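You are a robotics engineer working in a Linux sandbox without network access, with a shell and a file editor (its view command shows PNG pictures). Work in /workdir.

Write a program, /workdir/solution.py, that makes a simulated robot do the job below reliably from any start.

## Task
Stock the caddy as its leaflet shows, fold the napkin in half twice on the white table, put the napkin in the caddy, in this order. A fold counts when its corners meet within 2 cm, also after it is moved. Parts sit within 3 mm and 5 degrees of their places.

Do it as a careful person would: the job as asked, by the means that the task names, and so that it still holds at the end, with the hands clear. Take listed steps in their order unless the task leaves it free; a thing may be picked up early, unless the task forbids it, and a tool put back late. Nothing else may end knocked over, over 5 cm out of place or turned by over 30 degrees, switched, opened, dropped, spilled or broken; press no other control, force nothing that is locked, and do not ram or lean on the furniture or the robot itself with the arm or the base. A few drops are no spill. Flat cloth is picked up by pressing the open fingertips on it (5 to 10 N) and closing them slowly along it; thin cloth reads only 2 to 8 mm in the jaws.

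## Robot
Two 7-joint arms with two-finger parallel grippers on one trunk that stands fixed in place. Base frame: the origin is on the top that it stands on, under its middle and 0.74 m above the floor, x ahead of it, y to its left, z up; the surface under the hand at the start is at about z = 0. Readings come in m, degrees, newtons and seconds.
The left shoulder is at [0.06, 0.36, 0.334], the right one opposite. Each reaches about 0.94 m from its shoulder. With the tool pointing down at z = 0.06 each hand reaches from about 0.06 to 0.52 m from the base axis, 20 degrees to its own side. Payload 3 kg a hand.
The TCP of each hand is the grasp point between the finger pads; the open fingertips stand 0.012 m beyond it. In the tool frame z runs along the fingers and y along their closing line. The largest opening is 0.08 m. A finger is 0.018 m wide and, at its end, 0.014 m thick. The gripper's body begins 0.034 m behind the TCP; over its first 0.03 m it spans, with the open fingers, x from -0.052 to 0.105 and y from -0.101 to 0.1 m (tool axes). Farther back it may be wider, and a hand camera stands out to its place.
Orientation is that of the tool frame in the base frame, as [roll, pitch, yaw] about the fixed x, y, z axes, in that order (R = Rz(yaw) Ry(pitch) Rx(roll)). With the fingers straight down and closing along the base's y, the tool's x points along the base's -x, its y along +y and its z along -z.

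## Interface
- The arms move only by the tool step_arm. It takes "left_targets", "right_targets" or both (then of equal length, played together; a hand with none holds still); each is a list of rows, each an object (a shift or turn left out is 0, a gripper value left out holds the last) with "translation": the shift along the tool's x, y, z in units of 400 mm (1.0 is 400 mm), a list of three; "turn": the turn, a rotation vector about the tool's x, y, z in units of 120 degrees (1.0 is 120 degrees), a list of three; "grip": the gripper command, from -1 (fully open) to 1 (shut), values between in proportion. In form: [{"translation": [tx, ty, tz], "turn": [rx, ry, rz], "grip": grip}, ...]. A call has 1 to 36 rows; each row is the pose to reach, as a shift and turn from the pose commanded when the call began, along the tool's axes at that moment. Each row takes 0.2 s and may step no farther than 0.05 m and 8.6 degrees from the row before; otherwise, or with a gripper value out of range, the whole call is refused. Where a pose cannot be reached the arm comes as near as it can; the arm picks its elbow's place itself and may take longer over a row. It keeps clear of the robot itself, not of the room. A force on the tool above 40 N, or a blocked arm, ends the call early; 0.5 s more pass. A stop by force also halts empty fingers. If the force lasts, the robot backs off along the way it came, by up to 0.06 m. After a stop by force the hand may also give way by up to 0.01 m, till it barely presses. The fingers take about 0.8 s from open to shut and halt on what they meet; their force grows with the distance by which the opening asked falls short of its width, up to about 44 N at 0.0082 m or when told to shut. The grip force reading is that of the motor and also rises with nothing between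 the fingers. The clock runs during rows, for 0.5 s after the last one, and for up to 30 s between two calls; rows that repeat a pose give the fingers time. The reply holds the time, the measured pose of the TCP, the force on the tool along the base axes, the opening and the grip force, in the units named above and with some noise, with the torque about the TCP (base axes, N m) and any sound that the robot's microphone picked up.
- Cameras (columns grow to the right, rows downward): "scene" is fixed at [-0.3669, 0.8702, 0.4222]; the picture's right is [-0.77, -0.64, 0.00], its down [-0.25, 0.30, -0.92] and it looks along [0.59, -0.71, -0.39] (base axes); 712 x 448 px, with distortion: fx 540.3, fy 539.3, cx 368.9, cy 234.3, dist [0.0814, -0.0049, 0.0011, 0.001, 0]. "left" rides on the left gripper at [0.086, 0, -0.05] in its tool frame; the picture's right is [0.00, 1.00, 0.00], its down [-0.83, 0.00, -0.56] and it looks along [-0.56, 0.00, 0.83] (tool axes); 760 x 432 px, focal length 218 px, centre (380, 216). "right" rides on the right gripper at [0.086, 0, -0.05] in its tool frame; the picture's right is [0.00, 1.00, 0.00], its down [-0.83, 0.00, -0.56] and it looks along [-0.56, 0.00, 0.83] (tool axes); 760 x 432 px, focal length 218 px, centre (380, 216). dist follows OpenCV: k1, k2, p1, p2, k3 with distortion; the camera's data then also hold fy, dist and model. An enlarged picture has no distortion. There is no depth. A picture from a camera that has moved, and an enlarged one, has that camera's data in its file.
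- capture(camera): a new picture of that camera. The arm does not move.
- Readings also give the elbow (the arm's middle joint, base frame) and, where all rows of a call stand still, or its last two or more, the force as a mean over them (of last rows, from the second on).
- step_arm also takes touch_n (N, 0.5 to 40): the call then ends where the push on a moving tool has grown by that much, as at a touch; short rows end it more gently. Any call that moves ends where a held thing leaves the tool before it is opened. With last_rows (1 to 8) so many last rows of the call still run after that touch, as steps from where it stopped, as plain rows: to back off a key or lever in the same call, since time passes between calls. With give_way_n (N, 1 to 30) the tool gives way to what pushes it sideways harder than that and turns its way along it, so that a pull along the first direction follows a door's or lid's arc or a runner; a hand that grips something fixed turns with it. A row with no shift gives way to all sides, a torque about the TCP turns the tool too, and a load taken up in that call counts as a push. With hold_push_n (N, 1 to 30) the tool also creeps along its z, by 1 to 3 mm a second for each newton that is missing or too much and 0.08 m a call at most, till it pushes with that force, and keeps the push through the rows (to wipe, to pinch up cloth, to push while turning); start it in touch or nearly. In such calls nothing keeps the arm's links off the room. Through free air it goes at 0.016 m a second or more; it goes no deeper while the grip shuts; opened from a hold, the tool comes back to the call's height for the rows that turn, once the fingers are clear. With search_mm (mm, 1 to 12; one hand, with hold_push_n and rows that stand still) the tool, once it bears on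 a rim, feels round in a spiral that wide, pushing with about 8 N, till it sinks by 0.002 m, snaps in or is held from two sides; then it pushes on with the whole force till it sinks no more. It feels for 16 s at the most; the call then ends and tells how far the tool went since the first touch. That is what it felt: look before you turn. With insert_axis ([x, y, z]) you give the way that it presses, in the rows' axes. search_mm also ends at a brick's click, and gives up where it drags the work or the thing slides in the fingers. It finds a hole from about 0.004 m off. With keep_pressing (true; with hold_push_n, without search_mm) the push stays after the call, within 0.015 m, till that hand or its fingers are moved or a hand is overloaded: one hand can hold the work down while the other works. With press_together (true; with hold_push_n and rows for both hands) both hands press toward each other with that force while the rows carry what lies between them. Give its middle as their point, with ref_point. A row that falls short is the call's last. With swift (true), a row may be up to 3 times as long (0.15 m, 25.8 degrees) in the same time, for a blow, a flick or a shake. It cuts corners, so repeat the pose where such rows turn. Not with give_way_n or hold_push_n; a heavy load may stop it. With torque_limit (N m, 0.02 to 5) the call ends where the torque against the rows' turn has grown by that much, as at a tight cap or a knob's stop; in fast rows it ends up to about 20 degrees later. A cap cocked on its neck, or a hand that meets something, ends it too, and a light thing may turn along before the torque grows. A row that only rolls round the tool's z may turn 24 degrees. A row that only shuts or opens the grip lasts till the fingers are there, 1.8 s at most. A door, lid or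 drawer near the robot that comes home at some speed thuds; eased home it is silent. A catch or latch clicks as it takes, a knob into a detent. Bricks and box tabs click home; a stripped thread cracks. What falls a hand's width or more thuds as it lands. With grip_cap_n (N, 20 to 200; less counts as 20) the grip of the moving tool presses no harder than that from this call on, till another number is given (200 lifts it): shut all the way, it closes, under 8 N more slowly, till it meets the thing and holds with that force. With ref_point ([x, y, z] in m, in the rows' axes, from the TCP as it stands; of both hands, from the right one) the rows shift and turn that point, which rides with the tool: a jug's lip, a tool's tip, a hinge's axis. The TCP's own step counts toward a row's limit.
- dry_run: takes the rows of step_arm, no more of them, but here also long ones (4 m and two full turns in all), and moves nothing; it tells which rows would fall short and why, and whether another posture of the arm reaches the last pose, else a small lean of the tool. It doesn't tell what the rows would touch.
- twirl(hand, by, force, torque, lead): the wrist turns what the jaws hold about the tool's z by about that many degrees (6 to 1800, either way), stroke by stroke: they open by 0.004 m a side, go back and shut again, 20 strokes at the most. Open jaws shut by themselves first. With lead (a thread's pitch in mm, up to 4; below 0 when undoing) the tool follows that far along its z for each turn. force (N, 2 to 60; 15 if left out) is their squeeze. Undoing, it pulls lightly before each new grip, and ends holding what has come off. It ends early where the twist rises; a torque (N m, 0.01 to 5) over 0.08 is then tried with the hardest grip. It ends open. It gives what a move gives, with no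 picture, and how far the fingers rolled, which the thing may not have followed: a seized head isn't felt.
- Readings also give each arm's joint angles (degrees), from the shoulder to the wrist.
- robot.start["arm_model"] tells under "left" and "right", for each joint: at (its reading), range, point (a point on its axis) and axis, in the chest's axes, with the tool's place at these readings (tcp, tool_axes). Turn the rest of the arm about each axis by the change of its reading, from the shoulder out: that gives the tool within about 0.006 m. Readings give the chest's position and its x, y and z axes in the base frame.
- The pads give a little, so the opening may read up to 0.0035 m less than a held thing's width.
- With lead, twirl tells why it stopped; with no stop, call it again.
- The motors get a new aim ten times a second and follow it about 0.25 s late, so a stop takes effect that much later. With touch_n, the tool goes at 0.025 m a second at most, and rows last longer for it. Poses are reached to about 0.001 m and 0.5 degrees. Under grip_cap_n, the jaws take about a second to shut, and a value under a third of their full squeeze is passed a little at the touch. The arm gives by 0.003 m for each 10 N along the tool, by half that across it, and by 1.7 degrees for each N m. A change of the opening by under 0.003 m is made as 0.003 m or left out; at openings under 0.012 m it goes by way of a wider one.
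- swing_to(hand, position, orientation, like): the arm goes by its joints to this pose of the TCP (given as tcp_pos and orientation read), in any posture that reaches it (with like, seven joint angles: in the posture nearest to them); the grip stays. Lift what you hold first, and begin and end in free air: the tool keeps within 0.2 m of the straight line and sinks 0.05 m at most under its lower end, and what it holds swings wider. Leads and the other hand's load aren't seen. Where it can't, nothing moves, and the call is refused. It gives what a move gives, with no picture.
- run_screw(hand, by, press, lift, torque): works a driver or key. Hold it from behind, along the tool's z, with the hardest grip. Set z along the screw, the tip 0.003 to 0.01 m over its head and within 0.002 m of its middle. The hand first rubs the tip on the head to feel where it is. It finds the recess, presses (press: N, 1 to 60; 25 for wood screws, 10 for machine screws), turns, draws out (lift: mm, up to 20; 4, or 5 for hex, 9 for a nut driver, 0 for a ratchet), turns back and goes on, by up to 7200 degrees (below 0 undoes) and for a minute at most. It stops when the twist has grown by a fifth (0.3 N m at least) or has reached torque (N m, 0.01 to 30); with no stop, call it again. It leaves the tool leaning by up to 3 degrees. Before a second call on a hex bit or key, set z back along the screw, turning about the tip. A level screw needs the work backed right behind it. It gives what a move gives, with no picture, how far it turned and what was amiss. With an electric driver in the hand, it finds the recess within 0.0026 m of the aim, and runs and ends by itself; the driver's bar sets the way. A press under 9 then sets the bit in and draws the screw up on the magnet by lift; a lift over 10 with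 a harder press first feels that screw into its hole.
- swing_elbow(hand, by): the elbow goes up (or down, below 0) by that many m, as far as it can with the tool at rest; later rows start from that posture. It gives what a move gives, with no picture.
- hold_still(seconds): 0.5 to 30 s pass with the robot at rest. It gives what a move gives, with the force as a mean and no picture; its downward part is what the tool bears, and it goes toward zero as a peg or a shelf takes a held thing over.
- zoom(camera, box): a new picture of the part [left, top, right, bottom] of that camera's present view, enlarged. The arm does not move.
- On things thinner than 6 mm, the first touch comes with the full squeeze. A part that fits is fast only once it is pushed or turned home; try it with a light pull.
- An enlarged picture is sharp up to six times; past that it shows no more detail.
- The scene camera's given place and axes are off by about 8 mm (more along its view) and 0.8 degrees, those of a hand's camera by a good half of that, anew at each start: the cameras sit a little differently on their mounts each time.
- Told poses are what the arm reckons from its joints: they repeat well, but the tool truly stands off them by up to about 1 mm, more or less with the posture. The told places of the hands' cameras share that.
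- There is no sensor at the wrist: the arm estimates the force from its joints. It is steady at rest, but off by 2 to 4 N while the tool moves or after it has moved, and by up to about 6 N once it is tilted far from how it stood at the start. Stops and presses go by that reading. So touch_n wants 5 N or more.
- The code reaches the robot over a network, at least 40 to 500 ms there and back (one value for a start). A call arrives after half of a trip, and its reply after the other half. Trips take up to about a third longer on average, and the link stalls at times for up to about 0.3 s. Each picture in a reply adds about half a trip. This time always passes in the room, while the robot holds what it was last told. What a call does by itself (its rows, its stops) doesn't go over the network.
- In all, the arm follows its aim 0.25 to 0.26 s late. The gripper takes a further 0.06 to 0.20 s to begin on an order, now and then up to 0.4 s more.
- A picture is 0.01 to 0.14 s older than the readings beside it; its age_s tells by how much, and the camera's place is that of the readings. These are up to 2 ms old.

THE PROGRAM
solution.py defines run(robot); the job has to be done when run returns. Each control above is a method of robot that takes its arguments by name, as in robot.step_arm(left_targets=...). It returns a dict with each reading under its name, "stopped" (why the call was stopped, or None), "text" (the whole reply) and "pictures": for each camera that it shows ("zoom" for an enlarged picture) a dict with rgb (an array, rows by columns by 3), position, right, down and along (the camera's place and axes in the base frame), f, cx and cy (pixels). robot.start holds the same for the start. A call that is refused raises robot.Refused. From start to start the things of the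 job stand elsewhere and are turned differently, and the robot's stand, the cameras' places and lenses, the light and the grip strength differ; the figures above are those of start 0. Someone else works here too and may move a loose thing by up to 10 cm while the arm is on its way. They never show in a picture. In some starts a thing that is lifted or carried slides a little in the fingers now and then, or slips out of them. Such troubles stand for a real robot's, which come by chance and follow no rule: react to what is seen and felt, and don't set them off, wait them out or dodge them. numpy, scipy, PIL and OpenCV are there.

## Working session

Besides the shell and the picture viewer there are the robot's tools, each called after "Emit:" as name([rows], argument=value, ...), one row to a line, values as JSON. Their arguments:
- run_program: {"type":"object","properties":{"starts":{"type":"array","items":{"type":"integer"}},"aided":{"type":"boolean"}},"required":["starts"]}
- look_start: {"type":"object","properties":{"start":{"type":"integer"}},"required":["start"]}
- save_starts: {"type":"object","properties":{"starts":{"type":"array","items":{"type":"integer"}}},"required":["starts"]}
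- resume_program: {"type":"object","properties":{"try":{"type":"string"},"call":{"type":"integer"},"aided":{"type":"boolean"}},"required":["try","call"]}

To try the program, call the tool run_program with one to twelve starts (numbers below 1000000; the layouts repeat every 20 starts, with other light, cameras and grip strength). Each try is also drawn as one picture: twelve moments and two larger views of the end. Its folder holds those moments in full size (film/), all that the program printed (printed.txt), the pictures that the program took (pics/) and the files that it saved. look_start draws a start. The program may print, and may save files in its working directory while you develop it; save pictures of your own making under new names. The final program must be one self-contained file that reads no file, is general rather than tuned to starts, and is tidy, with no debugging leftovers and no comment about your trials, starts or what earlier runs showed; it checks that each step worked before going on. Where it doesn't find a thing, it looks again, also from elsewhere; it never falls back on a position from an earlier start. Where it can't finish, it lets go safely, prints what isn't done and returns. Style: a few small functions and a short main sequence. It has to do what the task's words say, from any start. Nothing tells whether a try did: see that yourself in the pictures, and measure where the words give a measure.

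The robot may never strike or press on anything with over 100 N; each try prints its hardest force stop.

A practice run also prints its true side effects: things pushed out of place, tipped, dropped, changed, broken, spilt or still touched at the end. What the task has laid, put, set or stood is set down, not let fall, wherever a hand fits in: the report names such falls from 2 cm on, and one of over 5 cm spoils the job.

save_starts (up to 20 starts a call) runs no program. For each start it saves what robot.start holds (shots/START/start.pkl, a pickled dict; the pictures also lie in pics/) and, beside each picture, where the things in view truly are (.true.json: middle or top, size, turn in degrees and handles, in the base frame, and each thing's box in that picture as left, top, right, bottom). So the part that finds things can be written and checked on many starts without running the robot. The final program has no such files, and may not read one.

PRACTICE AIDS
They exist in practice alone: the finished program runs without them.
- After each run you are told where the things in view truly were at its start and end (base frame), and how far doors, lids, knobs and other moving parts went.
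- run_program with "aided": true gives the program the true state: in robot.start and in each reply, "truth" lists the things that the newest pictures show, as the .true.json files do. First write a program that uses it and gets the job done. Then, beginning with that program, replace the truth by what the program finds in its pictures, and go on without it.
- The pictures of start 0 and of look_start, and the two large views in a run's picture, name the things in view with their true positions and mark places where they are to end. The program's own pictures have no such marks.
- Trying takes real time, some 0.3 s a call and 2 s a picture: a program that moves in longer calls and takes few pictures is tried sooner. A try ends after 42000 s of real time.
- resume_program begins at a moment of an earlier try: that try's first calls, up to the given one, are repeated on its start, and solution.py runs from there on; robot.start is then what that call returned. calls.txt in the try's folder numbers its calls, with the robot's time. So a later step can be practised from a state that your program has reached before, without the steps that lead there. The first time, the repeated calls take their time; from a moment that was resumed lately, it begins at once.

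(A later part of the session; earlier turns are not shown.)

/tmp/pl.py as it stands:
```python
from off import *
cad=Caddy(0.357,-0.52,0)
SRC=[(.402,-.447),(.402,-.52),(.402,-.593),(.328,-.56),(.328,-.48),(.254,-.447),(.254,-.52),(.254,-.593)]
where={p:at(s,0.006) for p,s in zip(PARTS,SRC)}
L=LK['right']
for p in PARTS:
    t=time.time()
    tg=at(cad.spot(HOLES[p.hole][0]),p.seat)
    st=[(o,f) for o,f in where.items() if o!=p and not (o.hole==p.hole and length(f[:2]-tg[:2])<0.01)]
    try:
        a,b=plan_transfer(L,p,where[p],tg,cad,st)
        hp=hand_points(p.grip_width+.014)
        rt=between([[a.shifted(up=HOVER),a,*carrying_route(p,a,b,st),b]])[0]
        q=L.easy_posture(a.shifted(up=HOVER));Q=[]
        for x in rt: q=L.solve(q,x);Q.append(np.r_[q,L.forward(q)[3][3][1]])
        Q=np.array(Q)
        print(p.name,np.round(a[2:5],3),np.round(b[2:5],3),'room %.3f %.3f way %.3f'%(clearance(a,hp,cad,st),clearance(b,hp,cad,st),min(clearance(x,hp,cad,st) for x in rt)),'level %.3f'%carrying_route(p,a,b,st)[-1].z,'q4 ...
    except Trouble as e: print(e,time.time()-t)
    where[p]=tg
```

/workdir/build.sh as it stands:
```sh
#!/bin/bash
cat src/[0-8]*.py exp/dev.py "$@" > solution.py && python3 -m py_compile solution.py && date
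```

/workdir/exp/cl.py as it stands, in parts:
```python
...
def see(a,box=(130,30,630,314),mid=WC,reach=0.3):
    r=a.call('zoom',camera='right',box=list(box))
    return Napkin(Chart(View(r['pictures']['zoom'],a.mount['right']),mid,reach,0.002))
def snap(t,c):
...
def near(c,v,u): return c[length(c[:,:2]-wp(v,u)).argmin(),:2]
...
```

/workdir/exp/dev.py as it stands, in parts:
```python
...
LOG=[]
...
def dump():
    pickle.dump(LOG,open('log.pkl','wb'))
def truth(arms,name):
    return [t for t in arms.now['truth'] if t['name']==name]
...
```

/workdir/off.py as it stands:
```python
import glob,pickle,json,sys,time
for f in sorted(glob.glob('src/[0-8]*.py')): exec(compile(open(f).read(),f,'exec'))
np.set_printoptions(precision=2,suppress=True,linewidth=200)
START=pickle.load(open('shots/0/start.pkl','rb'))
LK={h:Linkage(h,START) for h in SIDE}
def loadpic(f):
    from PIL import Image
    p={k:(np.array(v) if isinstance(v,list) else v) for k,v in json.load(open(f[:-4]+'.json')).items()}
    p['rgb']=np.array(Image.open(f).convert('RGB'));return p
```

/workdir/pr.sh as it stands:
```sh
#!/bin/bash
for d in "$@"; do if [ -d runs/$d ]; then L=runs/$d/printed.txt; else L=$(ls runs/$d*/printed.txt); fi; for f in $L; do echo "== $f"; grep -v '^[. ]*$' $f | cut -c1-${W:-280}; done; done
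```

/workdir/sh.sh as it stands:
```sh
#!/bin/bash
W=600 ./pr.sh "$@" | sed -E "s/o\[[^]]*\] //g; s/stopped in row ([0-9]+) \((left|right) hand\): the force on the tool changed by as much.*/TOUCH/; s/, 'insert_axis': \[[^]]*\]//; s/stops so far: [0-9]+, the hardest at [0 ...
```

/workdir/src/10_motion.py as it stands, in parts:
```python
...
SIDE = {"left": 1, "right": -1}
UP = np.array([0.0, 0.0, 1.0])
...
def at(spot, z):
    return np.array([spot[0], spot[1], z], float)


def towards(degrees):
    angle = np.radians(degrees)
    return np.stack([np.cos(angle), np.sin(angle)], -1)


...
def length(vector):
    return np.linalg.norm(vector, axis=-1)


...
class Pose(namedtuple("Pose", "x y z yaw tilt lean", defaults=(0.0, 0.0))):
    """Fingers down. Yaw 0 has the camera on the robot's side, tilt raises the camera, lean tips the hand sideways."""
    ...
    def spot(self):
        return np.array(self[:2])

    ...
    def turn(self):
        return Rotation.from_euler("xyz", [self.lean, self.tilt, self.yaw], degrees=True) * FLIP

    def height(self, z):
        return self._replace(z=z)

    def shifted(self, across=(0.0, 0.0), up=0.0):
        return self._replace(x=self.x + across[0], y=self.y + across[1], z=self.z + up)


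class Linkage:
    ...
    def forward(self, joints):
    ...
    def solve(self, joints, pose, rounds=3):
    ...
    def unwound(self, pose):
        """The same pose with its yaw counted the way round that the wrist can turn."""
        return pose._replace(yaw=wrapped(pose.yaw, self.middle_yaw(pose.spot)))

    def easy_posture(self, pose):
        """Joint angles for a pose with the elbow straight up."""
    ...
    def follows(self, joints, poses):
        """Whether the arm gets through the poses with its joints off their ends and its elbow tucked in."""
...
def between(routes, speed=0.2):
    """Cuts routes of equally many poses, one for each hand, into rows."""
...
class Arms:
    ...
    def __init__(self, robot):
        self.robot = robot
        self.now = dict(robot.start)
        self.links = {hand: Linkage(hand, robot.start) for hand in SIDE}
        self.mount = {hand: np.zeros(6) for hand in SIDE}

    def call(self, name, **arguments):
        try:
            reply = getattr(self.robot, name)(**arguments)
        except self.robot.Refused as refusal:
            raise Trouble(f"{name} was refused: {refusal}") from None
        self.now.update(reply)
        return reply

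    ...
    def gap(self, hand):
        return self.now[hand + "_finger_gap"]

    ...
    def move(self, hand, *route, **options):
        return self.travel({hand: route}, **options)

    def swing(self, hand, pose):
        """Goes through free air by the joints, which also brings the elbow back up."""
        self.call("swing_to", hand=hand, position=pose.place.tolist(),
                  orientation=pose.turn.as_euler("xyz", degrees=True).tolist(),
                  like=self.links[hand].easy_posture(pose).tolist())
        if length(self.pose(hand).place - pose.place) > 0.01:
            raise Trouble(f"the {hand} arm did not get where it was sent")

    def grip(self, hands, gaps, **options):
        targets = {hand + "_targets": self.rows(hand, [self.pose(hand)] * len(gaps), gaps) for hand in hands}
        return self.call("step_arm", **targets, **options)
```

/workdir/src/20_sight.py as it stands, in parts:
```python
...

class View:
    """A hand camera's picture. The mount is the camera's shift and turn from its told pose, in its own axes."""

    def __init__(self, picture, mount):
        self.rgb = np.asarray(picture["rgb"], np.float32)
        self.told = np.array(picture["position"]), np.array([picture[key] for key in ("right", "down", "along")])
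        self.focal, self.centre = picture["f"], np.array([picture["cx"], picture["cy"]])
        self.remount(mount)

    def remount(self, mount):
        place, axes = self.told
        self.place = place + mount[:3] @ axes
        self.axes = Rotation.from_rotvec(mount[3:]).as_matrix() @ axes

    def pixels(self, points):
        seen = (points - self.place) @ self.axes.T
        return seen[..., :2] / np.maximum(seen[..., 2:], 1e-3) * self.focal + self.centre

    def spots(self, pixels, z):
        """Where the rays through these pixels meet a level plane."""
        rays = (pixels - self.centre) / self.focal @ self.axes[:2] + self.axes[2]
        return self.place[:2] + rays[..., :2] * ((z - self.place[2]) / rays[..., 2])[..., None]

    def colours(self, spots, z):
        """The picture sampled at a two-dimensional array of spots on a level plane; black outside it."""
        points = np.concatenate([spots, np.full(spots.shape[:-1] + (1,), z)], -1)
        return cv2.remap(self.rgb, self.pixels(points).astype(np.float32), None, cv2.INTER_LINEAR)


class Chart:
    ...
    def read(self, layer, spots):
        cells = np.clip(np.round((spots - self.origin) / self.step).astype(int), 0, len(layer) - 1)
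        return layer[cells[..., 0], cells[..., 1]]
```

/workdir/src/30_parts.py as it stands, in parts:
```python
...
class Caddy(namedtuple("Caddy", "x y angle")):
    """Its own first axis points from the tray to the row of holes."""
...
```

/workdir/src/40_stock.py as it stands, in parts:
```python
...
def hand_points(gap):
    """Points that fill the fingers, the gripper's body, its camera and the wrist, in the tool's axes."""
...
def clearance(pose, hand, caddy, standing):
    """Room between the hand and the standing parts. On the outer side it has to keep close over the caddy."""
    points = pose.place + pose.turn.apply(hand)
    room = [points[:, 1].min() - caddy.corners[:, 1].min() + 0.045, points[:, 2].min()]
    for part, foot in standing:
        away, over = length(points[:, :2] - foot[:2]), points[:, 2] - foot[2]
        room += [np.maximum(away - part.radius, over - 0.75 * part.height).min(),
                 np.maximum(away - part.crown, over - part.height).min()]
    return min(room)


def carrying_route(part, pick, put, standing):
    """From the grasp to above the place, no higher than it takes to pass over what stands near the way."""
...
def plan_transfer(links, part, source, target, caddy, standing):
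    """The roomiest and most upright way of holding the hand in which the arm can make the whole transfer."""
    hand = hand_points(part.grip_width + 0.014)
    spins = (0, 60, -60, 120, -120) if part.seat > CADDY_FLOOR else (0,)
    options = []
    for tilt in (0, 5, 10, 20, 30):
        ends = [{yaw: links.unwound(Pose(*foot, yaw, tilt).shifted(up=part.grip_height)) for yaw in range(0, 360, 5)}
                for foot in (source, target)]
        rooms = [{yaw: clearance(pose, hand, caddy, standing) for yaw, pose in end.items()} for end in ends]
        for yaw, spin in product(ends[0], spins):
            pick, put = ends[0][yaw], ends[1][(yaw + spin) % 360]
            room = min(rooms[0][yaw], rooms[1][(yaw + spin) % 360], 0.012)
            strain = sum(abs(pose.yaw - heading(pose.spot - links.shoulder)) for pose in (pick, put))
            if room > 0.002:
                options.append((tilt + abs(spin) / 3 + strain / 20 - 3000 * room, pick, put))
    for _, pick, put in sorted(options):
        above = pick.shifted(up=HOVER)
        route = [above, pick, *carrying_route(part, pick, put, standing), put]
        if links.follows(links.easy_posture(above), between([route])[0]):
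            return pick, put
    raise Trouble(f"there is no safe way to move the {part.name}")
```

View /workdir/view/m.jpg

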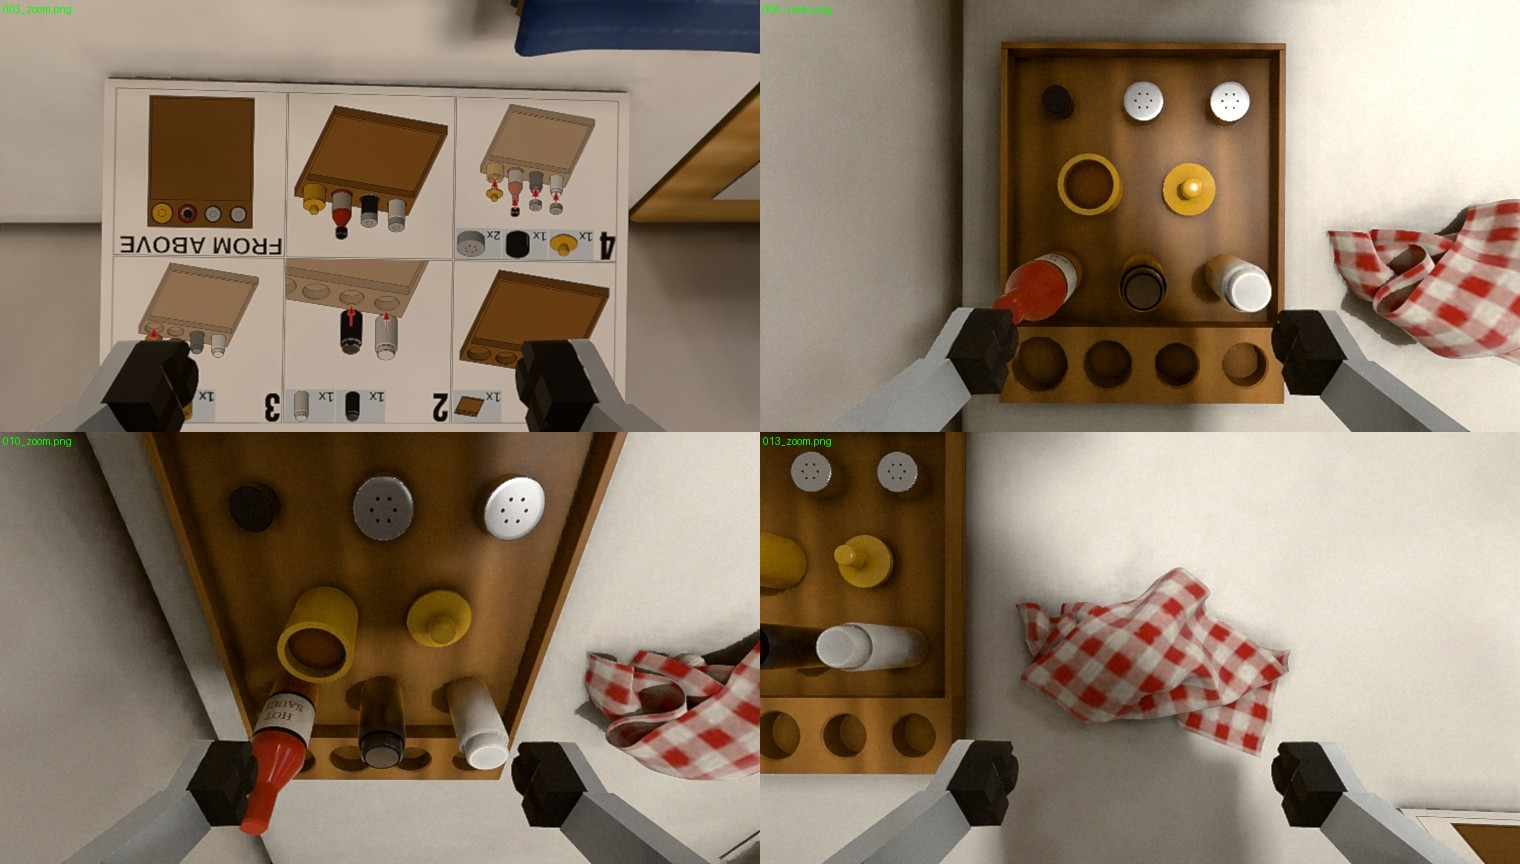

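```bash
cd /workdir && sed -i 's/over - 0.75 \* part.height/over - 0.65 * part.height/' src/40_stock.py && python3 - < /tmp/pl.py; python3 - <<'E'
from off import *
np.set_printoptions(precision=4)
for s in range(0,20,3):
    S=pickle.load(open(f'shots/{s}/start.pkl','rb'))
    p=S['pictures']['right']; R=Rotation.from_euler('xyz',S['right_orientation'],degrees=True).inv()
    print(s,R.apply(np.array(p['position'])-S['right_tcp_pos']),R.apply(p['along']),p['f'],p['cx'],p['cy'],p['rgb'].shape,S['right_tcp_pos'],S['left_tcp_pos'],S['chest position'],[k for k in p if k not in('rgb',)] if s==0 else '')
E
cat runs/002_start4/pics/006_zoom.json; C=200 ./sh.sh 007_start2 | head -40
```

```text
salt shaker [  0.05 -30.     0.  ] [  0.05 -30.     0.  ] room 0.012 0.012 way 0.012 level 0.126 q4 164.8 elb -0.39 0.2s
pepper shaker [   0.05 -120.      0.  ] [   0.05 -120.      0.  ] room 0.013 0.012 way 0.012 level 0.126 q4 160.4 elb -0.42 0.2s
sauce bottle [  0.11 -60.     0.  ] [  0.11 -60.     0.  ] room 0.016 0.026 way 0.016 level 0.157 q4 153.8 elb -0.42 0.2s
honey pot [  0.05 -65.     0.  ] [  0.05 -65.     0.  ] room 0.025 0.003 way 0.003 level 0.126 q4 168.0 elb -0.46 0.2s
honey pot lid [  0.03 -90.     5.  ] [  0.08 -90.     5.  ] room 0.021 0.004 way 0.004 level 0.164 q4 171.6 elb -0.43 0.4s
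salt cap [  0.02 -45.    30.  ] [  0.08 -45.    30.  ] room 0.007 0.012 way 0.007 level 0.126 q4 168.2 elb -0.43 2.9s
pepper cap [ 0.02 45.   30.  ] [ 0.08 45.   30.  ] room 0.007 0.008 way 0.007 level 0.126 q4 169.7 elb -0.44 1.6s
sauce cap [  0.02 -80.     5.  ] [  0.12 -80.     5.  ] room 0.009 0.032 way 0.009 level 0.167 q4 169.2 elb -0.48 0.3s
0 [ 0.0864  0.0007 -0.0504] [-0.5604  0.0002  0.8283] 218.0 380.0 216.0 (432, 760, 3) [0.4034, -0.4381, 0.2848] [0.5487, -0.1106, 0.3148] [-0.0001, 0.0001, 0.3341] ['position', 'right', 'down', 'along', 'f', 'cx', 'cy', 'age_s']
3 [ 0.0867 -0.0002 -0.0505] [-0.5633  0.0004  0.8263] 218.0 380.0 216.0 (432, 760, 3) [0.3451, -0.4858, 0.2728] [0.5119, -0.0772, 0.2455] [-0.0001, 0.0, 0.3341] 
6 [ 0.086   0.0007 -0.0503] [-0.5629  0.001   0.8265] 218.0 380.0 216.0 (432, 760, 3) [0.4485, -0.5185, 0.3227] [0.4854, -0.0008, 0.3099] [-0.0001, 0.0002, 0.334] 
9 [ 0.0856  0.0006 -0.0503] [-0.5631  0.0006  0.8264] 218.0 380.0 216.0 (432, 760, 3) [0.4667, -0.4832, 0.3069] [0.5919, -0.1164, 0.2392] [-0.0, -0.0, 0.334] 
12 [ 0.0861 -0.0006 -0.0505] [-0.5611 -0.0003  0.8277] 218.0 380.0 216.0 (432, 760, 3) [0.3769, -0.4004, 0.3301] [0.4851, -0.0014, 0.3195] [0.0001, 0.0001, 0.334] 
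15 [ 0.0866  0.0006 -0.0504] [-0.5631 -0.0004  0.8265] 218.0 380.0 216.0 (432, 760, 3) [0.4314, -0.4734, 0.2397] [0.4853, -0.0061, 0.2427] [-0.0, 0.0, 0.3339] 
18 [ 0.0859 -0.0003 -0.0504] [-0.5632  0.001   0.8264] 218.0 380.0 216.0 (432, 760, 3) [0.4348, -0.4867, 0.2723] [0.5497, -0.1054, 0.3307] [-0.0001, -0.0002, 0.3342] 
{"position": [0.3471, -0.5198, 0.2898], "right": [-0.0014, 1.0, 0.0014], "down": [1.0, 0.0014, 0.0026], "along": [0.0026, 0.0014, -1.0], "f": 313.9, "cx": 380.0, "cy": 216.0, "age_s": 0.037}== runs/007_start2/printed.txt
--- white salt shaker
#1 t=4.2 r [ 0.4015 -0.4469  0.0968] F[-0.8, 0.3, 3.0] g0.0511/0.1  
#3 t=6.4 r [ 0.4025 -0.4464  0.0526] F[-0.3, 0.4, 0.3] g0.0511/0.0  
#4 t=8.4 r [ 0.4025 -0.4466  0.0528] F[0.0, 0.4, 0.0] g0.0349/25.5  
#5 t=9.9 r [ 0.4747 -0.4312  0.0797] F[-0.1, 0.4, -0.4] g0.0349/24.8  
     white salt shaker [([0.475, -0.431, 0.067], 1, 90.0, [0.033, 0.101])]
#7 t=11.7 r [ 0.4743 -0.4302  0.0705] F[-0.1, 0.5, -0.3] g0.0349/25.2  
#8 t=13.2 r [ 0.4756 -0.431   0.0655] F[0.9, -0.1, 0.2] g0.0349/25.3 {'touch_n': 6} TOUCH
#9 t=31.7 r [ 0.4696 -0.4289  0.0522] F[-3.6, -5.1, 8.4] g0.0349/24.8 {'hold_push_n': 8, 'search_mm': 5} the right tool went since the first touch: [-0.0057, 0.0017, -0.0004]
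#10 t=33.5 r [ 0.4697 -0.4291  0.0522] F[-2.0, 1.3, 0.5] g0.0472/0.0  
#11 t=34.8 r [ 0.4692 -0.4262  0.0992] F[-0.4, 1.8, -0.7] g0.0472/0.0  
     white salt shaker [([0.47, -0.429, 0.04], 0, 90.0, [0.006, 0.074])]
--- black pepper shaker
#13 t=37.7 r [ 0.4025 -0.5207  0.0964] F[-1.7, 1.8, 2.5] g0.0511/0.0  
#15 t=39.7 r [ 0.4015 -0.5198  0.0525] F[-1.8, 1.9, 1.3] g0.0511/0.0  
#16 t=42.0 r [ 0.4016 -0.5198  0.0524] F[-1.5, 2.1, 1.3] g0.0349/25.2  
#17 t=43.5 r [ 0.476  -0.488   0.0799] F[0.4, 0.4, 0.3] g0.0349/25.0  
     black pepper shaker [([0.475, -0.485, 0.068], 1, 90.0, [0.033, 0.102])]
#19 t=45.2 r [ 0.4742 -0.4882  0.0706] F[-0.1, -0.2, 0.9] g0.0349/25.2  
#20 t=46.7 r [ 0.4736 -0.4888  0.0673] F[-0.7, -0.8, 1.3] g0.0349/25.5 {'touch_n': 6} TOUCH
#21 t=50.9 r [ 0.4714 -0.4906  0.0523] F[0.8, 1.1, 1.7] g0.0349/24.6 {'hold_push_n': 8, 'search_mm': 5} the right tool went since the first touch: [-0.0027, -0.0019, -0.0154] | stopped in row 3 (right
#22 t=52.1 r [ 0.4715 -0.4905  0.0522] F[1.6, 1.5, 1.2] g0.0472/0.0  
#23 t=53.6 r [ 0.4714 -0.4905  0.102 ] F[0.1, 1.1, 2.6] g0.0472/0.1  
     black pepper shaker [([0.471, -0.487, 0.04], 0, 91.0, [0.006, 0.074])]
--- hot sauce bottle
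#25 t=56.5 r [ 0.4015 -0.593   0.1576] F[-2.5, 1.5, 1.7] g0.0382/0.1  
#27 t=58.6 r [ 0.4028 -0.5928  0.1115] F[0.1, 2.0, 2.4] g0.0382/0.1  
#28 t=60.2 r [ 0.4026 -0.5928  0.1111] F[-0.3, 2.0, 2.7] g0.0169/24.7  
#29 t=62.6 r [ 0.4742 -0.5471  0.1403] F[0.6, 0.5, 0.8] g0.0169/24.8  
     hot sauce bottle [([0.475, -0.544, 0.093], 1, -90.0, [0.035, 0.151])]
#31 t=65.1 r [ 0.4755 -0.5445  0.1318] F[0.9, 2.1, 0.5] g0.0169/24.7  
#32 t=66.6 r [ 0.4758 -0.5458  0.1267] F[-0.4, 3.3, 1.2] g0.0169/25.5 {'touch_n': 6} TOUCH
#33 t=84.1 r [ 0.4805 -0.5488  0.1268] F[-2.0, 4.5, 8.5] g0.0169/25.3 {'hold_push_n': 8, 'search_mm': 5} the right tool went since the first touch: [0.0046, -0.0031, 0.0]
#34 t=85.9 r [ 0.4802 -0.5484  0.1267] F[-1.1, 1.2, 0.6] g0.0338/0.4  
#35 t=87.2 r [ 0.4798 -0.5496  0.1738] F[-1.5, 0.4, 1.4] g0.0338/0.1  
     hot sauce bottle [([0.368, -0.537, 0.026], 90, 157.0, [0.004, 0.048])]
--- honey pot
#37 t=90.2 r [ 0.3274 -0.5603  0.094 ] F[-1.4, 3.2, 0.7] g0.0608/0.1  
#39 t=92.3 r [ 0.3287 -0.5598  0.0487] F[-0.8, 0.6, 5.1] g0.0608/0.1  
```

```bash
cd /workdir && cat >> src/20_sight.py <<'E'


def looking_at(point, distance, yaw, tilt):
    """The pose in which a hand's camera has the point in the middle of its picture."""
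    return Pose(*(point - Pose(0, 0, 0, yaw, tilt).turn.apply(EYE + distance * EYE_AXES[2])), yaw, tilt)


def look(arms, middle, reach, z):
    """The right hand's picture of a level disc, enlarged as far as that allows."""
    pose = arms.pose("right")
    rim = np.array([at(middle + reach * way, z) for way in towards(np.arange(0, 360, 15))])
    seen = (pose.turn.inv().apply(rim - pose.place) - EYE) @ EYE_AXES.T
    pixels = np.clip(seen[:, :2] / np.maximum(seen[:, 2:], 0.01) * FOCAL + FRAME / 2, 0, FRAME).round()
    reply = arms.call("zoom", camera="right", box=[int(edge) for edge in (*pixels.min(0), *pixels.max(0))])
    return View(reply["pictures"]["zoom"], arms.mount)
E
python3 - <<'E'
s=open('/workdir/src/20_sight.py').read()
s=s.replace('''sight

class View''','''sight

EYE = np.array([0.086, 0.0, -0.05])
EYE_AXES = np.array([[0.0, 1.0, 0.0], [-0.827, 0.0, -0.562], [-0.562, 0.0, 0.827]])
FOCAL, FRAME = 218, np.array([760, 432])


class View''')
open('/workdir/src/20_sight.py','w').write(s)
s=open('/workdir/src/10_motion.py').read()
s=s.replace("self.mount = {hand: np.zeros(6) for hand in SIDE}","self.mount = np.zeros(6)")
s=s.replace('''    def swing(self''','''    def settle(self, hand, *route, **options):
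        """A move that takes out what the arm falls short by at its end."""
        self.move(hand, *route, **options)
        for _ in range(2):
            if length(self.pose(hand).spot - route[-1].spot) > 0.0004:
                self.move(hand, route[-1])

    def swing(self''')
open('/workdir/src/10_motion.py','w').write(s)
s=open('/workdir/exp/cl.py').read().replace("a.mount['right']","a.mount")
open('/workdir/exp/cl.py','w').write(s)
s=open('/workdir/src/40_stock.py').read().replace("(0, 5, 10, 20, 30)","(0, 5, 15, 25, 32)")
open('/workdir/src/40_stock.py','w').write(s)
E
python3 - < /tmp/pl.py
python3 - <<'E'
from off import *
L=LK['right'];cad=Caddy(.357,-.52,0)
o=Pose(0.46,-0.42,0.3,0,30); q=L.easy_posture(o);print(q);prev=o
hp=hand_points(.08)
for yaw,tilt,d in[(0,30,.27),(60,25,.27),(130,15,.27),(-45,15,.27),(-90,0,.27)]:
    p=L.unwound(looking_at(at(cad.spot((0.04,0)),.022),d,yaw,tilt))
    tr=between([[prev,p]])[0]
    ok=L.follows(q,tr)
    for x in tr:q=L.solve(q,x)
    print(np.round(p,3),ok,q,'elb',L.forward(q)[3][3][1].round(2),'room',round(min(clearance(x,hp,cad,[]) for x in tr),3));prev=p
E
```

```text
salt shaker [  0.05 -30.     0.  ] [  0.05 -30.     0.  ] room 0.012 0.012 way 0.012 level 0.126 q4 164.8 elb -0.39 0.2s
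pepper shaker [   0.05 -120.      0.  ] [   0.05 -120.      0.  ] room 0.013 0.012 way 0.012 level 0.126 q4 160.4 elb -0.42 0.2s
sauce bottle [  0.11 -60.     0.  ] [  0.11 -60.     0.  ] room 0.016 0.026 way 0.016 level 0.157 q4 153.8 elb -0.42 0.2s
honey pot [  0.05 -65.     0.  ] [  0.05 -65.     0.  ] room 0.025 0.003 way 0.003 level 0.126 q4 168.0 elb -0.46 0.2s
honey pot lid [  0.03 -90.     5.  ] [  0.08 -90.     5.  ] room 0.021 0.004 way 0.004 level 0.164 q4 171.6 elb -0.43 0.3s
salt cap [  0.02 -40.    25.  ] [  0.08 -40.    25.  ] room 0.007 0.010 way 0.007 level 0.126 q4 171.3 elb -0.42 1.7s
pepper cap [ 0.02 45.   25.  ] [ 0.08 45.   25.  ] room 0.007 0.008 way 0.007 level 0.126 q4 171.6 elb -0.45 1.1s
sauce cap [  0.02 -80.     5.  ] [  0.12 -80.     5.  ] room 0.009 0.032 way 0.009 level 0.167 q4 169.2 elb -0.48 0.3s
[ -6.89  -3.91   0.04 125.67  -3.41  88.07  -5.81]
[ 0.43 -0.52  0.2   0.   30.    0.  ] True [-13.06   2.18  -6.31 134.    -9.77  72.63 -14.08] elb -0.39 room 0.064
[ 0.4  -0.51  0.21 60.   25.    0.  ] True [ -9.99 -13.76  -4.9  154.04 -32.89  51.68 -51.23] elb -0.37 room 0.065
[  0.41  -0.53   0.21 130.    15.     0.  ] True [  -2.64  -20.81  -27.98  163.48  -36.53   25.09 -128.22] elb -0.4 room 0.066
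[  0.38  -0.51   0.21 -45.    15.     0.  ] True [-17.87 -14.02  -8.71 152.28   3.29  55.83  16.78] elb -0.37 room 0.057
[  0.4   -0.45   0.2  -90.     0.     0.  ] True [-21.71 -20.98   6.81 163.73   4.03  37.18  71.46] elb -0.34 room 0.068
```

```bash
cd /workdir && cat > exp/e12.py <<'E'
NAMES=dict(zip(PARTS,['white salt shaker','black pepper shaker','hot sauce bottle','honey pot','honey pot lid','steel shaker cap','steel shaker cap','black sauce cap']))
META=[]
def note(a,kind,part=None):
    META.append((len(LOG),kind,part and part.name,a.now['truth'])); pickle.dump(META,open('meta.pkl','wb'))
def tr(a,p,near):
    t=truth(a,NAMES[p])
    return min(t,key=lambda t:length(np.array(t['centre'][:2])-near[:2])) if t else None
def main(a):
    global VERB
    VERB=False
    L=a.links['right']
    a.swing('left',Pose(0.33,0.14,0.25,-45))
    a.swing('right',Pose(0.46,-0.42,0.3,0,30))
    a.call('capture',camera='right'); note(a,'overview')
    c=truth(a,'wooden table caddy')[0]; cad=Caddy(*c['centre'][:2],c['yaw']+90)
    caps=sorted(truth(a,'steel shaker cap'),key=lambda t:-t['centre'][1])
    where={p:at((caps.pop(0) if 'steel' in n else truth(a,n)[0])['centre'],0.006) for p,n in NAMES.items()}
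    for yaw,tilt in[(130,15),(60,25),(0,30),(-45,15),(-90,0)]:
        a.move('right',looking_at(at(cad.spot((0.04,0)),.022),0.27,yaw,tilt))
        look(a,cad.spot(),0.18,0.022); note(a,'survey')
    for p in PARTS:
        tg=at(cad.spot(HOLES[p.hole][0]),p.seat)
        st=[(o,f) for o,f in where.items() if o!=p and not (o.hole==p.hole and length(f[:2]-tg[:2])<0.01)]
        for k in range(3):
            pick,put=plan_transfer(L,p,where[p],tg,cad,st)
            above=pick.shifted(up=HOVER)
            bend=pick.shifted(0.2*(put.spot-pick.spot)) if pick.tilt else pick
            lv=max(0.16,above.z)
            a.move('right',a.pose('right').height(lv),bend.height(lv),above,gap=p.grip_width+0.014)
            look(a,where[p][:2],0.045,where[p][2]+p.height); note(a,'source',p)
            t=tr(a,p,where[p])
            if t is None: a.call('capture',camera='right'); t=tr(a,p,where[p])
            if length(np.array(t['centre'][:2])-where[p][:2])<0.003: break
            print('MOVED',p.name,t); where[p]=at(t['centre'],t['foot_top_z'][0])
        a.settle('right',pick,speed=0.1)
        e0=a.pose('right').place-pick.place
        a.grip(['right'],[0]); g=a.gap('right')
        r=a.move('right',*carrying_route(p,pick,put,st))
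        rim=CADDY_TOP if p.seat==CADDY_FLOOR else CADDY_FLOOR+PARTS[p.hole].height
        depth=rim-p.seat
        look(a,tg[:2],0.045,rim); note(a,'target',p)
        t=tr(a,p,tg); 
        inh=t and np.round(1000*(at(t['centre'],t['foot_top_z'][0]+p.grip_height)-a.pose('right').place),1),t and t['tilt']
        zs=[]
        for off in [np.zeros(2),*(0.0013*towards(np.arange(0,360,60)))]:
            pose=put.shifted(off)
            a.settle('right',a.pose('right').height(put.z+depth+0.004),pose.shifted(up=depth+0.004),speed=0.1)
            e1=a.pose('right').spot-pose.spot
            a.move('right',pose.shifted(up=-0.004),speed=0.015,touch_n=6)
            zs.append(round(1000*(a.pose('right').z-put.z),1))
            if a.pose('right').z<put.z+depth/2: break
        snap=''
        if p.clicks:
            r=a.grip(['right'],[0]*8,hold_push_n=28,insert_axis=list(a.pose('right').turn.inv().apply(-UP)))
            snap=('snap' in r['text'],round(1000*(a.pose('right').z-put.z),1))
        a.grip(['right'],[p.grip_width+0.012])
        a.move('right',a.pose('right').shifted(up=HOVER))
        look(a,tg[:2],0.045,p.seat+p.height); note(a,'placed',p)
        t=tr(a,p,tg); where[p]=tg
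        print(p.name,'t',a.now['time_s'],'e0',np.round(1000*e0,1),'gap',g,'inhand',inh,'e1',np.round(1000*e1,1),'z',zs,snap,t and (t['centre'][:2],t['tilt'],t['foot_top_z'][0]))
    a.move('right',a.pose('right').height(0.18),Pose(0.46,-0.42,0.3,0,30),gap=0.08)
    a.call('capture',camera='right'); note(a,'end')
E
./build.sh exp/e12.py
```

```text
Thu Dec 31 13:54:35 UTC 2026
```

Emit:
run_program(starts=[20,21,22,23,24,25,26,27], aided=true)

```text
start 20: the program ran to its end; ended at 89 s after 68 calls; force stops 0; side effects: none; picture: runs/014_start20/film.png
truly, at the start (base frame, m): white salt shaker middle [0.402, -0.447, 0.04], turned 90.0 degrees; black pepper shaker middle [0.402, -0.52, 0.04], turned 90.0 degrees; hot sauce bottle middle [0.402, -0.593, 0.064], turned -90.0 degrees; honey pot middle [0.328, -0.56, 0.031], turned 90.0 degrees; honey pot lid middle [0.328, -0.48, 0.021], turned 90.0 degrees; napkin middle [0.411, -0.239, 0.024], its own corners [[0.364, -0.354, 0.004], [0.411, -0.261, 0.001], [0.502, -0.132, 0.001], [0.342, -0.228, 0.006]], 22% lying open; white table top [0.365, -0.085, 0.0], turned -90.0 degrees; caddy top [0.328, -0.52, 0.006], turned -90.0 degrees; wooden table caddy middle [0.357, -0.52, 0.011], turned -90.0 degrees; leaflet middle [0.659, 0.196, 0.133], turned -97.0 degrees
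truly, at the end (base frame, m): white salt shaker middle [0.477, -0.434, 0.04], turned 91.0 degrees; black pepper shaker middle [0.477, -0.492, 0.04], turned 90.0 degrees; hot sauce bottle middle [0.478, -0.549, 0.064], turned -90.0 degrees; honey pot middle [0.478, -0.607, 0.031], turned 90.0 degrees; honey pot lid middle [0.328, -0.48, 0.021], turned 90.0 degrees; black sauce cap middle [0.254, -0.593, 0.015], turned 90.0 degrees; napkin middle [0.411, -0.239, 0.024], its own corners [[0.364, -0.354, 0.004], [0.411, -0.261, 0.001], [0.502, -0.132, 0.001], [0.342, -0.228, 0.006]], 22% lying open; white table top [0.365, -0.085, 0.0], turned -90.0 degrees; caddy top [0.328, -0.52, 0.006], turned -90.0 degrees; wooden table caddy middle [0.357, -0.52, 0.011], turned -90.0 degrees; blue shorts middle [0.334, 0.352, 0.04], its own corners (two of the hem, then the upper outer ends) [[0.391, 0.168, 0.034], [0.407, 0.186, 0.042], [0.487, 0.3, 0.033], [0.487, 0.289, 0.042]], the middle of its top edge [0.495, 0.48, 0.048], 33% lying open; folded beige shorts middle [0.346, 0.325, 0.024], turned -89.0 degrees; folded grey shorts middle [0.338, 0.322, 0.008], turned -91.0 degrees; leaflet middle [0.659, 0.196, 0.133], turned -97.0 degrees

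start 21: the program ran to its end; ended at 81 s after 67 calls; force stops 0; side effects: none; picture: runs/014_start21/film.png
truly, at the start (base frame, m): white salt shaker middle [0.402, -0.447, 0.04], turned 90.0 degrees; black pepper shaker middle [0.402, -0.52, 0.04], turned 90.0 degrees; hot sauce bottle middle [0.402, -0.593, 0.064], turned -90.0 degrees; honey pot middle [0.328, -0.56, 0.031], turned 90.0 degrees; honey pot lid middle [0.328, -0.48, 0.021], turned 90.0 degrees; steel shaker cap middle [0.254, -0.447, 0.014], turned 90.0 degrees; napkin middle [0.411, -0.239, 0.024], its own corners [[0.364, -0.354, 0.004], [0.411, -0.261, 0.001], [0.502, -0.132, 0.001], [0.342, -0.228, 0.006]], 22% lying open; white table top [0.365, -0.085, 0.0], turned -90.0 degrees; caddy top [0.328, -0.52, 0.006], turned -90.0 degrees; wooden table caddy middle [0.357, -0.52, 0.011], turned -90.0 degrees; leaflet middle [0.632, 0.268, 0.133], turned -95.0 degrees
truly, at the end (base frame, m): white salt shaker middle [0.477, -0.433, 0.04], turned 90.0 degrees; black pepper shaker middle [0.477, -0.491, 0.04], turned 90.0 degrees; hot sauce bottle middle [0.478, -0.55, 0.064], turned -90.0 degrees; honey pot middle [0.478, -0.606, 0.031], turned 90.0 degrees; honey pot lid middle [0.328, -0.48, 0.021], turned 90.0 degrees; steel shaker cap middle [0.254, -0.447, 0.014], turned 90.0 degrees; black sauce cap middle [0.254, -0.593, 0.015], turned 90.0 degrees; napkin middle [0.411, -0.239, 0.024], its own corners [[0.364, -0.354, 0.004], [0.411, -0.261, 0.001], [0.502, -0.132, 0.001], [0.342, -0.228, 0.006]], 22% lying open; white table top [0.365, -0.085, 0.0], turned -90.0 degrees; caddy top [0.328, -0.52, 0.006], turned -90.0 degrees; wooden table caddy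 middle [0.357, -0.52, 0.011], turned -90.0 degrees; blue shorts middle [0.334, 0.352, 0.04], its own corners (two of the hem, then the upper outer ends) [[0.391, 0.168, 0.034], [0.407, 0.186, 0.042], [0.487, 0.3, 0.033], [0.487, 0.289, 0.042]], the middle of its top edge [0.495, 0.48, 0.048], 33% lying open; folded beige shorts middle [0.346, 0.325, 0.024], turned -89.0 degrees; folded grey shorts middle [0.338, 0.322, 0.008], turned -91.0 degrees; leaflet middle [0.632, 0.268, 0.133], turned -95.0 degrees

start 22: the program ran to its end; ended at 92 s after 67 calls; force stops 0; side effects: none; picture: runs/014_start22/film.png
truly, at the start (base frame, m): white salt shaker middle [0.402, -0.447, 0.04], turned 90.0 degrees; black pepper shaker middle [0.402, -0.52, 0.04], turned 90.0 degrees; hot sauce bottle middle [0.402, -0.593, 0.064], turned -90.0 degrees; honey pot middle [0.328, -0.56, 0.031], turned 90.0 degrees; honey pot lid middle [0.328, -0.48, 0.021], turned 90.0 degrees; steel shaker cap middle [0.254, -0.447, 0.014], turned 90.0 degrees; steel shaker cap middle [0.254, -0.52, 0.014], turned 90.0 degrees; napkin middle [0.411, -0.239, 0.024], its own corners [[0.364, -0.354, 0.004], [0.411, -0.261, 0.001], [0.502, -0.132, 0.001], [0.342, -0.228, 0.006]], 22% lying open; white table top [0.365, -0.085, 0.0], turned -90.0 degrees; caddy top [0.328, -0.52, 0.006], turned -90.0 degrees; wooden table caddy middle [0.357, -0.52, 0.011], turned -90.0 degrees; leaflet middle [0.632, 0.228, 0.133], turned -94.0 degrees
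truly, at the end (base frame, m): white salt shaker middle [0.477, -0.434, 0.04], turned 90.0 degrees; black pepper shaker middle [0.477, -0.491, 0.04], turned 90.0 degrees; hot sauce bottle middle [0.477, -0.549, 0.064], turned -89.0 degrees; honey pot middle [0.477, -0.607, 0.031], turned 90.0 degrees; steel shaker cap middle [0.254, -0.447, 0.014], turned 90.0 degrees; steel shaker cap middle [0.254, -0.52, 0.014], turned 90.0 degrees; black sauce cap middle [0.254, -0.593, 0.015], turned 90.0 degrees; napkin middle [0.411, -0.239, 0.024], its own corners [[0.364, -0.354, 0.004], [0.411, -0.261, 0.001], [0.502, -0.132, 0.001], [0.342, -0.228, 0.006]], 22% lying open; white table top [0.365, -0.085, 0.0], turned -90.0 degrees; wooden table caddy middle [0.357, -0.52, 0.011], turned -90.0 degrees; blue shorts middle [0.334, 0.352, 0.04], its own corners (two of the hem, then the upper outer ends) [[0.391, 0.168, 0.034], [0.407, 0.186, 0.042], [0.487, 0.3, 0.033], [0.487, 0.289, 0.042]], the middle of its top edge [0.495, 0.48, 0.048], 33% lying open; folded beige shorts middle [0.346, 0.325, 0.024], turned -89.0 degrees; folded grey shorts middle [0.338, 0.322, 0.008], turned -91.0 degrees; leaflet middle [0.632, 0.228, 0.133], turned -94.0 degrees

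start 23: the program ran to its end; ended at 100 s after 66 calls; force stops 0; side effects: none; picture: runs/014_start23/film.png
truly, at the start (base frame, m): white salt shaker middle [0.402, -0.447, 0.04], turned 90.0 degrees; black pepper shaker middle [0.402, -0.52, 0.04], turned 90.0 degrees; hot sauce bottle middle [0.402, -0.593, 0.064], turned -90.0 degrees; honey pot middle [0.328, -0.56, 0.031], turned 90.0 degrees; honey pot lid middle [0.328, -0.48, 0.021], turned 90.0 degrees; steel shaker cap middle [0.254, -0.447, 0.014], turned 90.0 degrees; steel shaker cap middle [0.254, -0.52, 0.014], turned 90.0 degrees; black sauce cap middle [0.254, -0.593, 0.015], turned 90.0 degrees; napkin middle [0.411, -0.239, 0.024], its own corners [[0.364, -0.354, 0.004], [0.411, -0.261, 0.001], [0.502, -0.132, 0.001], [0.342, -0.228, 0.006]], 22% lying open; white table top [0.365, -0.085, 0.0], turned -90.0 degrees; caddy top [0.328, -0.52, 0.006], turned -90.0 degrees; wooden table caddy middle [0.357, -0.52, 0.011], turned -90.0 degrees; leaflet middle [0.643, 0.222, 0.133], turned -90.0 degrees
truly, at the end (base frame, m): white salt shaker middle [0.477, -0.434, 0.04], turned 91.0 degrees; black pepper shaker middle [0.477, -0.491, 0.04], turned 91.0 degrees; hot sauce bottle middle [0.477, -0.55, 0.064], turned -90.0 degrees; honey pot middle [0.478, -0.606, 0.031], turned 90.0 degrees; steel shaker cap middle [0.254, -0.447, 0.014], turned 90.0 degrees; steel shaker cap middle [0.254, -0.52, 0.014], turned 90.0 degrees; black sauce cap middle [0.254, -0.593, 0.015], turned 90.0 degrees; napkin middle [0.411, -0.239, 0.024], its own corners [[0.364, -0.354, 0.004], [0.411, -0.261, 0.001], [0.502, -0.132, 0.001], [0.342, -0.228, 0.006]], 22% lying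 open; white table top [0.365, -0.085, 0.0], turned -90.0 degrees; caddy top [0.328, -0.52, 0.006], turned -90.0 degrees; wooden table caddy middle [0.357, -0.52, 0.011], turned -90.0 degrees; blue shorts middle [0.334, 0.352, 0.04], its own corners (two of the hem, then the upper outer ends) [[0.391, 0.168, 0.034], [0.407, 0.186, 0.042], [0.487, 0.3, 0.033], [0.487, 0.289, 0.042]], the middle of its top edge [0.495, 0.48, 0.048], 33% lying open; folded beige shorts middle [0.346, 0.325, 0.024], turned -89.0 degrees; folded grey shorts middle [0.338, 0.322, 0.008], turned -91.0 degrees; leaflet middle [0.643, 0.222, 0.133], turned -90.0 degrees

start 24: the program ran to its end; ended at 94 s after 63 calls; force stops 0; side effects: none; picture: runs/014_start24/film.png
truly, at the start (base frame, m): white salt shaker middle [0.402, -0.447, 0.04], turned 90.0 degrees; black pepper shaker middle [0.402, -0.52, 0.04], turned 90.0 degrees; hot sauce bottle middle [0.402, -0.593, 0.064], turned -90.0 degrees; honey pot middle [0.328, -0.56, 0.031], turned 90.0 degrees; honey pot lid middle [0.328, -0.48, 0.021], turned 90.0 degrees; steel shaker cap middle [0.254, -0.447, 0.014], turned 90.0 degrees; steel shaker cap middle [0.254, -0.52, 0.014], turned 90.0 degrees; black sauce cap middle [0.254, -0.593, 0.015], turned 90.0 degrees; napkin middle [0.411, -0.239, 0.024], its own corners [[0.363, -0.354, 0.004], [0.411, -0.261, 0.001], [0.502, -0.132, 0.001], [0.342, -0.228, 0.006]], 22% lying open; white table top [0.365, -0.085, 0.0], turned -90.0 degrees; caddy top [0.328, -0.52, 0.006], turned -90.0 degrees; wooden table caddy middle [0.357, -0.52, 0.011], turned -90.0 degrees; leaflet middle [0.649, 0.197, 0.133], turned -92.0 degrees
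truly, at the end (base frame, m): black pepper shaker middle [0.477, -0.491, 0.04], turned 90.0 degrees; hot sauce bottle middle [0.477, -0.549, 0.064], turned -90.0 degrees; honey pot middle [0.478, -0.607, 0.031], turned 90.0 degrees; napkin middle [0.411, -0.239, 0.024], its own corners [[0.363, -0.354, 0.004], [0.411, -0.261, 0.001], [0.502, -0.132, 0.001], [0.342, -0.228, 0.006]], 22% lying open; white table top [0.365, -0.085, 0.0], turned -90.0 degrees; wooden table caddy middle [0.357, -0.52, 0.011], turned -90.0 degrees; blue shorts middle [0.334, 0.352, 0.04], its own corners (two of the hem, then the upper outer ends) [[0.391, 0.168, 0.034], [0.407, 0.186, 0.042], [0.487, 0.3, 0.033], [0.487, 0.289, 0.042]], the middle of its top edge [0.495, 0.479, 0.048], 33% lying open; folded beige shorts middle [0.346, 0.325, 0.024], turned -89.0 degrees; folded grey shorts middle [0.338, 0.322, 0.008], turned -91.0 degrees; leaflet middle [0.649, 0.197, 0.133], turned -92.0 degrees

start 25: the program ran to its end; ended at 94 s after 74 calls; force stops 0; side effects: none; picture: runs/014_start25/film.png
truly, at the start (base frame, m): white salt shaker middle [0.402, -0.447, 0.04], turned 90.0 degrees; black pepper shaker middle [0.402, -0.52, 0.04], turned 90.0 degrees; hot sauce bottle middle [0.402, -0.593, 0.064], turned -90.0 degrees; honey pot middle [0.328, -0.56, 0.031], turned 90.0 degrees; honey pot lid middle [0.328, -0.48, 0.021], turned 90.0 degrees; steel shaker cap middle [0.254, -0.447, 0.014], turned 90.0 degrees; steel shaker cap middle [0.254, -0.52, 0.014], turned 90.0 degrees; black sauce cap middle [0.254, -0.593, 0.015], turned 90.0 degrees; napkin middle [0.411, -0.239, 0.024], its own corners [[0.364, -0.354, 0.004], [0.411,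 -0.261, 0.001], [0.502, -0.132, 0.001], [0.342, -0.228, 0.006]], 22% lying open; white table top [0.365, -0.085, 0.0], turned -90.0 degrees; caddy top [0.328, -0.52, 0.006], turned -90.0 degrees; leaflet middle [0.651, 0.173, 0.133], turned -89.0 degrees; wooden table caddy middle [0.357, -0.52, 0.011], turned -90.0 degrees
truly, at the end (base frame, m): black pepper shaker middle [0.477, -0.49, 0.04], turned 91.0 degrees; hot sauce bottle middle [0.477, -0.549, 0.064], turned -90.0 degrees; honey pot middle [0.476, -0.607, 0.031], turned 91.0 degrees; steel shaker cap middle [0.254, -0.52, 0.014], turned 90.0 degrees; black sauce cap middle [0.254, -0.593, 0.015], turned 90.0 degrees; napkin middle [0.411, -0.239, 0.024], its own corners [[0.364, -0.354, 0.004], [0.411, -0.261, 0.001], [0.502, -0.132, 0.001], [0.342, -0.228, 0.006]], 22% lying open; white table top [0.365, -0.085, 0.0], turned -90.0 degrees; wooden table caddy middle [0.357, -0.52, 0.011], turned -90.0 degrees; blue shorts middle [0.334, 0.352, 0.04], its own corners (two of the hem, then the upper outer ends) [[0.391, 0.168, 0.034], [0.407, 0.186, 0.042], [0.487, 0.3, 0.033], [0.487, 0.289, 0.042]], the middle of its top edge [0.495, 0.48, 0.048], 33% lying open; folded beige shorts middle [0.346, 0.325, 0.024], turned -89.0 degrees; folded grey shorts middle [0.338, 0.322, 0.008], turned -91.0 degrees; leaflet middle [0.651, 0.173, 0.133], turned -89.0 degrees

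start 26: the program ran to its end; ended at 81 s after 65 calls; force stops 0; side effects: none; picture: runs/014_start26/film.png
truly, at the start (base frame, m): white salt shaker middle [0.402, -0.447, 0.04], turned 90.0 degrees; black pepper shaker middle [0.402, -0.52, 0.04], turned 90.0 degrees; hot sauce bottle middle [0.402, -0.593, 0.064], turned -90.0 degrees; honey pot middle [0.328, -0.56, 0.031], turned 90.0 degrees; honey pot lid middle [0.328, -0.48, 0.021], turned 90.0 degrees; steel shaker cap middle [0.254, -0.447, 0.014], turned 90.0 degrees; steel shaker cap middle [0.254, -0.52, 0.014], turned 90.0 degrees; napkin middle [0.411, -0.239, 0.024], its own corners [[0.364, -0.354, 0.004], [0.411, -0.261, 0.001], [0.502, -0.132, 0.001], [0.342, -0.228, 0.006]], 22% lying open; white table top [0.365, -0.085, 0.0], turned -90.0 degrees; caddy top [0.328, -0.52, 0.006], turned -90.0 degrees; wooden table caddy middle [0.357, -0.52, 0.011], turned -90.0 degrees; leaflet middle [0.67, 0.295, 0.133], turned -87.0 degrees
truly, at the end (base frame, m): white salt shaker middle [0.477, -0.434, 0.04], turned 90.0 degrees; black pepper shaker middle [0.477, -0.492, 0.04], turned 90.0 degrees; hot sauce bottle middle [0.477, -0.548, 0.064], turned -91.0 degrees; honey pot middle [0.478, -0.606, 0.031], turned 90.0 degrees; honey pot lid middle [0.328, -0.48, 0.021], turned 90.0 degrees; steel shaker cap middle [0.254, -0.447, 0.014], turned 90.0 degrees; steel shaker cap middle [0.254, -0.52, 0.014], turned 90.0 degrees; black sauce cap middle [0.254, -0.593, 0.015], turned 90.0 degrees; napkin middle [0.411, -0.239, 0.024], its own corners [[0.364, -0.354, 0.004], [0.411, -0.261, 0.001], [0.502, -0.132, 0.001], [0.342, -0.228, 0.006]], 22% lying open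; caddy top [0.328, -0.52, 0.006], turned -90.0 degrees; wooden table caddy middle [0.357, -0.52, 0.011], turned -90.0 degrees; blue shorts middle [0.334, 0.352, 0.04], its own corners (two of the hem, then the upper outer ends) [[0.391, 0.168, 0.034], [0.407, 0.186, 0.042], [0.487, 0.3, 0.033], [0.487, 0.289, 0.042]], the middle of its top edge [0.495, 0.48, 0.048], 33% lying open; folded beige shorts middle [0.346, 0.325, 0.024], turned -89.0 degrees; folded grey shorts middle [0.338, 0.322, 0.008], turned -91.0 degrees; leaflet middle [0.67, 0.295, 0.133], turned -87.0 degrees

start 27: the program ran to its end; ended at 87 s after 65 calls; force stops 0; side effects: none; picture: runs/014_start27/film.png
truly, at the start (base frame, m): white salt shaker middle [0.402, -0.447, 0.04], turned 90.0 degrees; black pepper shaker middle [0.402, -0.52, 0.04], turned 90.0 degrees; hot sauce bottle middle [0.402, -0.593, 0.064], turned -90.0 degrees; honey pot middle [0.328, -0.56, 0.031], turned 90.0 degrees; honey pot lid middle [0.328, -0.48, 0.021], turned 90.0 degrees; steel shaker cap middle [0.254, -0.447, 0.014], turned 90.0 degrees; steel shaker cap middle [0.254, -0.52, 0.014], turned 90.0 degrees; black sauce cap middle [0.254, -0.593, 0.015], turned 90.0 degrees; napkin middle [0.411, -0.239, 0.024], its own corners [[0.364, -0.354, 0.004], [0.411, -0.261, 0.001], [0.502, -0.132, 0.001], [0.342, -0.228, 0.006]], 22% lying open; white table top [0.365, -0.085, 0.0], turned -90.0 degrees; caddy top [0.328, -0.52, 0.006], turned -90.0 degrees; wooden table caddy middle [0.357, -0.52, 0.011], turned -90.0 degrees; leaflet middle [0.639, 0.263, 0.133], turned -93.0 degrees
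truly, at the end (base frame, m): white salt shaker middle [0.477, -0.433, 0.04], turned 91.0 degrees; black pepper shaker middle [0.477, -0.491, 0.04], turned 90.0 degrees; hot sauce bottle middle [0.477, -0.548, 0.064], turned -90.0 degrees; honey pot middle [0.478, -0.606, 0.031], turned 91.0 degrees; honey pot lid middle [0.328, -0.48, 0.021], turned 90.0 degrees; steel shaker cap middle [0.254, -0.447, 0.014], turned 90.0 degrees; steel shaker cap middle [0.254, -0.52, 0.014], turned 90.0 degrees; black sauce cap middle [0.254, -0.593, 0.015], turned 90.0 degrees; napkin middle [0.411, -0.239, 0.024], its own corners [[0.364, -0.354, 0.004], [0.411, -0.261, 0.001], [0.502, -0.132, 0.001], [0.342, -0.228, 0.006]], 22% lying open; caddy top [0.328, -0.52, 0.006], turned -90.0 degrees; wooden table caddy middle [0.357, -0.52, 0.011], turned -90.0 degrees; blue shorts middle [0.334, 0.352, 0.04], its own corners (two of the hem, then the upper outer ends) [[0.391, 0.168, 0.034], [0.407, 0.186, 0.042], [0.487, 0.3, 0.033], [0.487, 0.289, 0.042]], the middle of its top edge [0.495, 0.48, 0.048], 33% lying open; folded beige shorts middle [0.346, 0.325, 0.024], turned -89.0 degrees; folded grey shorts middle [0.338, 0.322, 0.008], turned -91.0 degrees; leaflet middle [0.639, 0.263, 0.133], turned -93.0 degrees
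```

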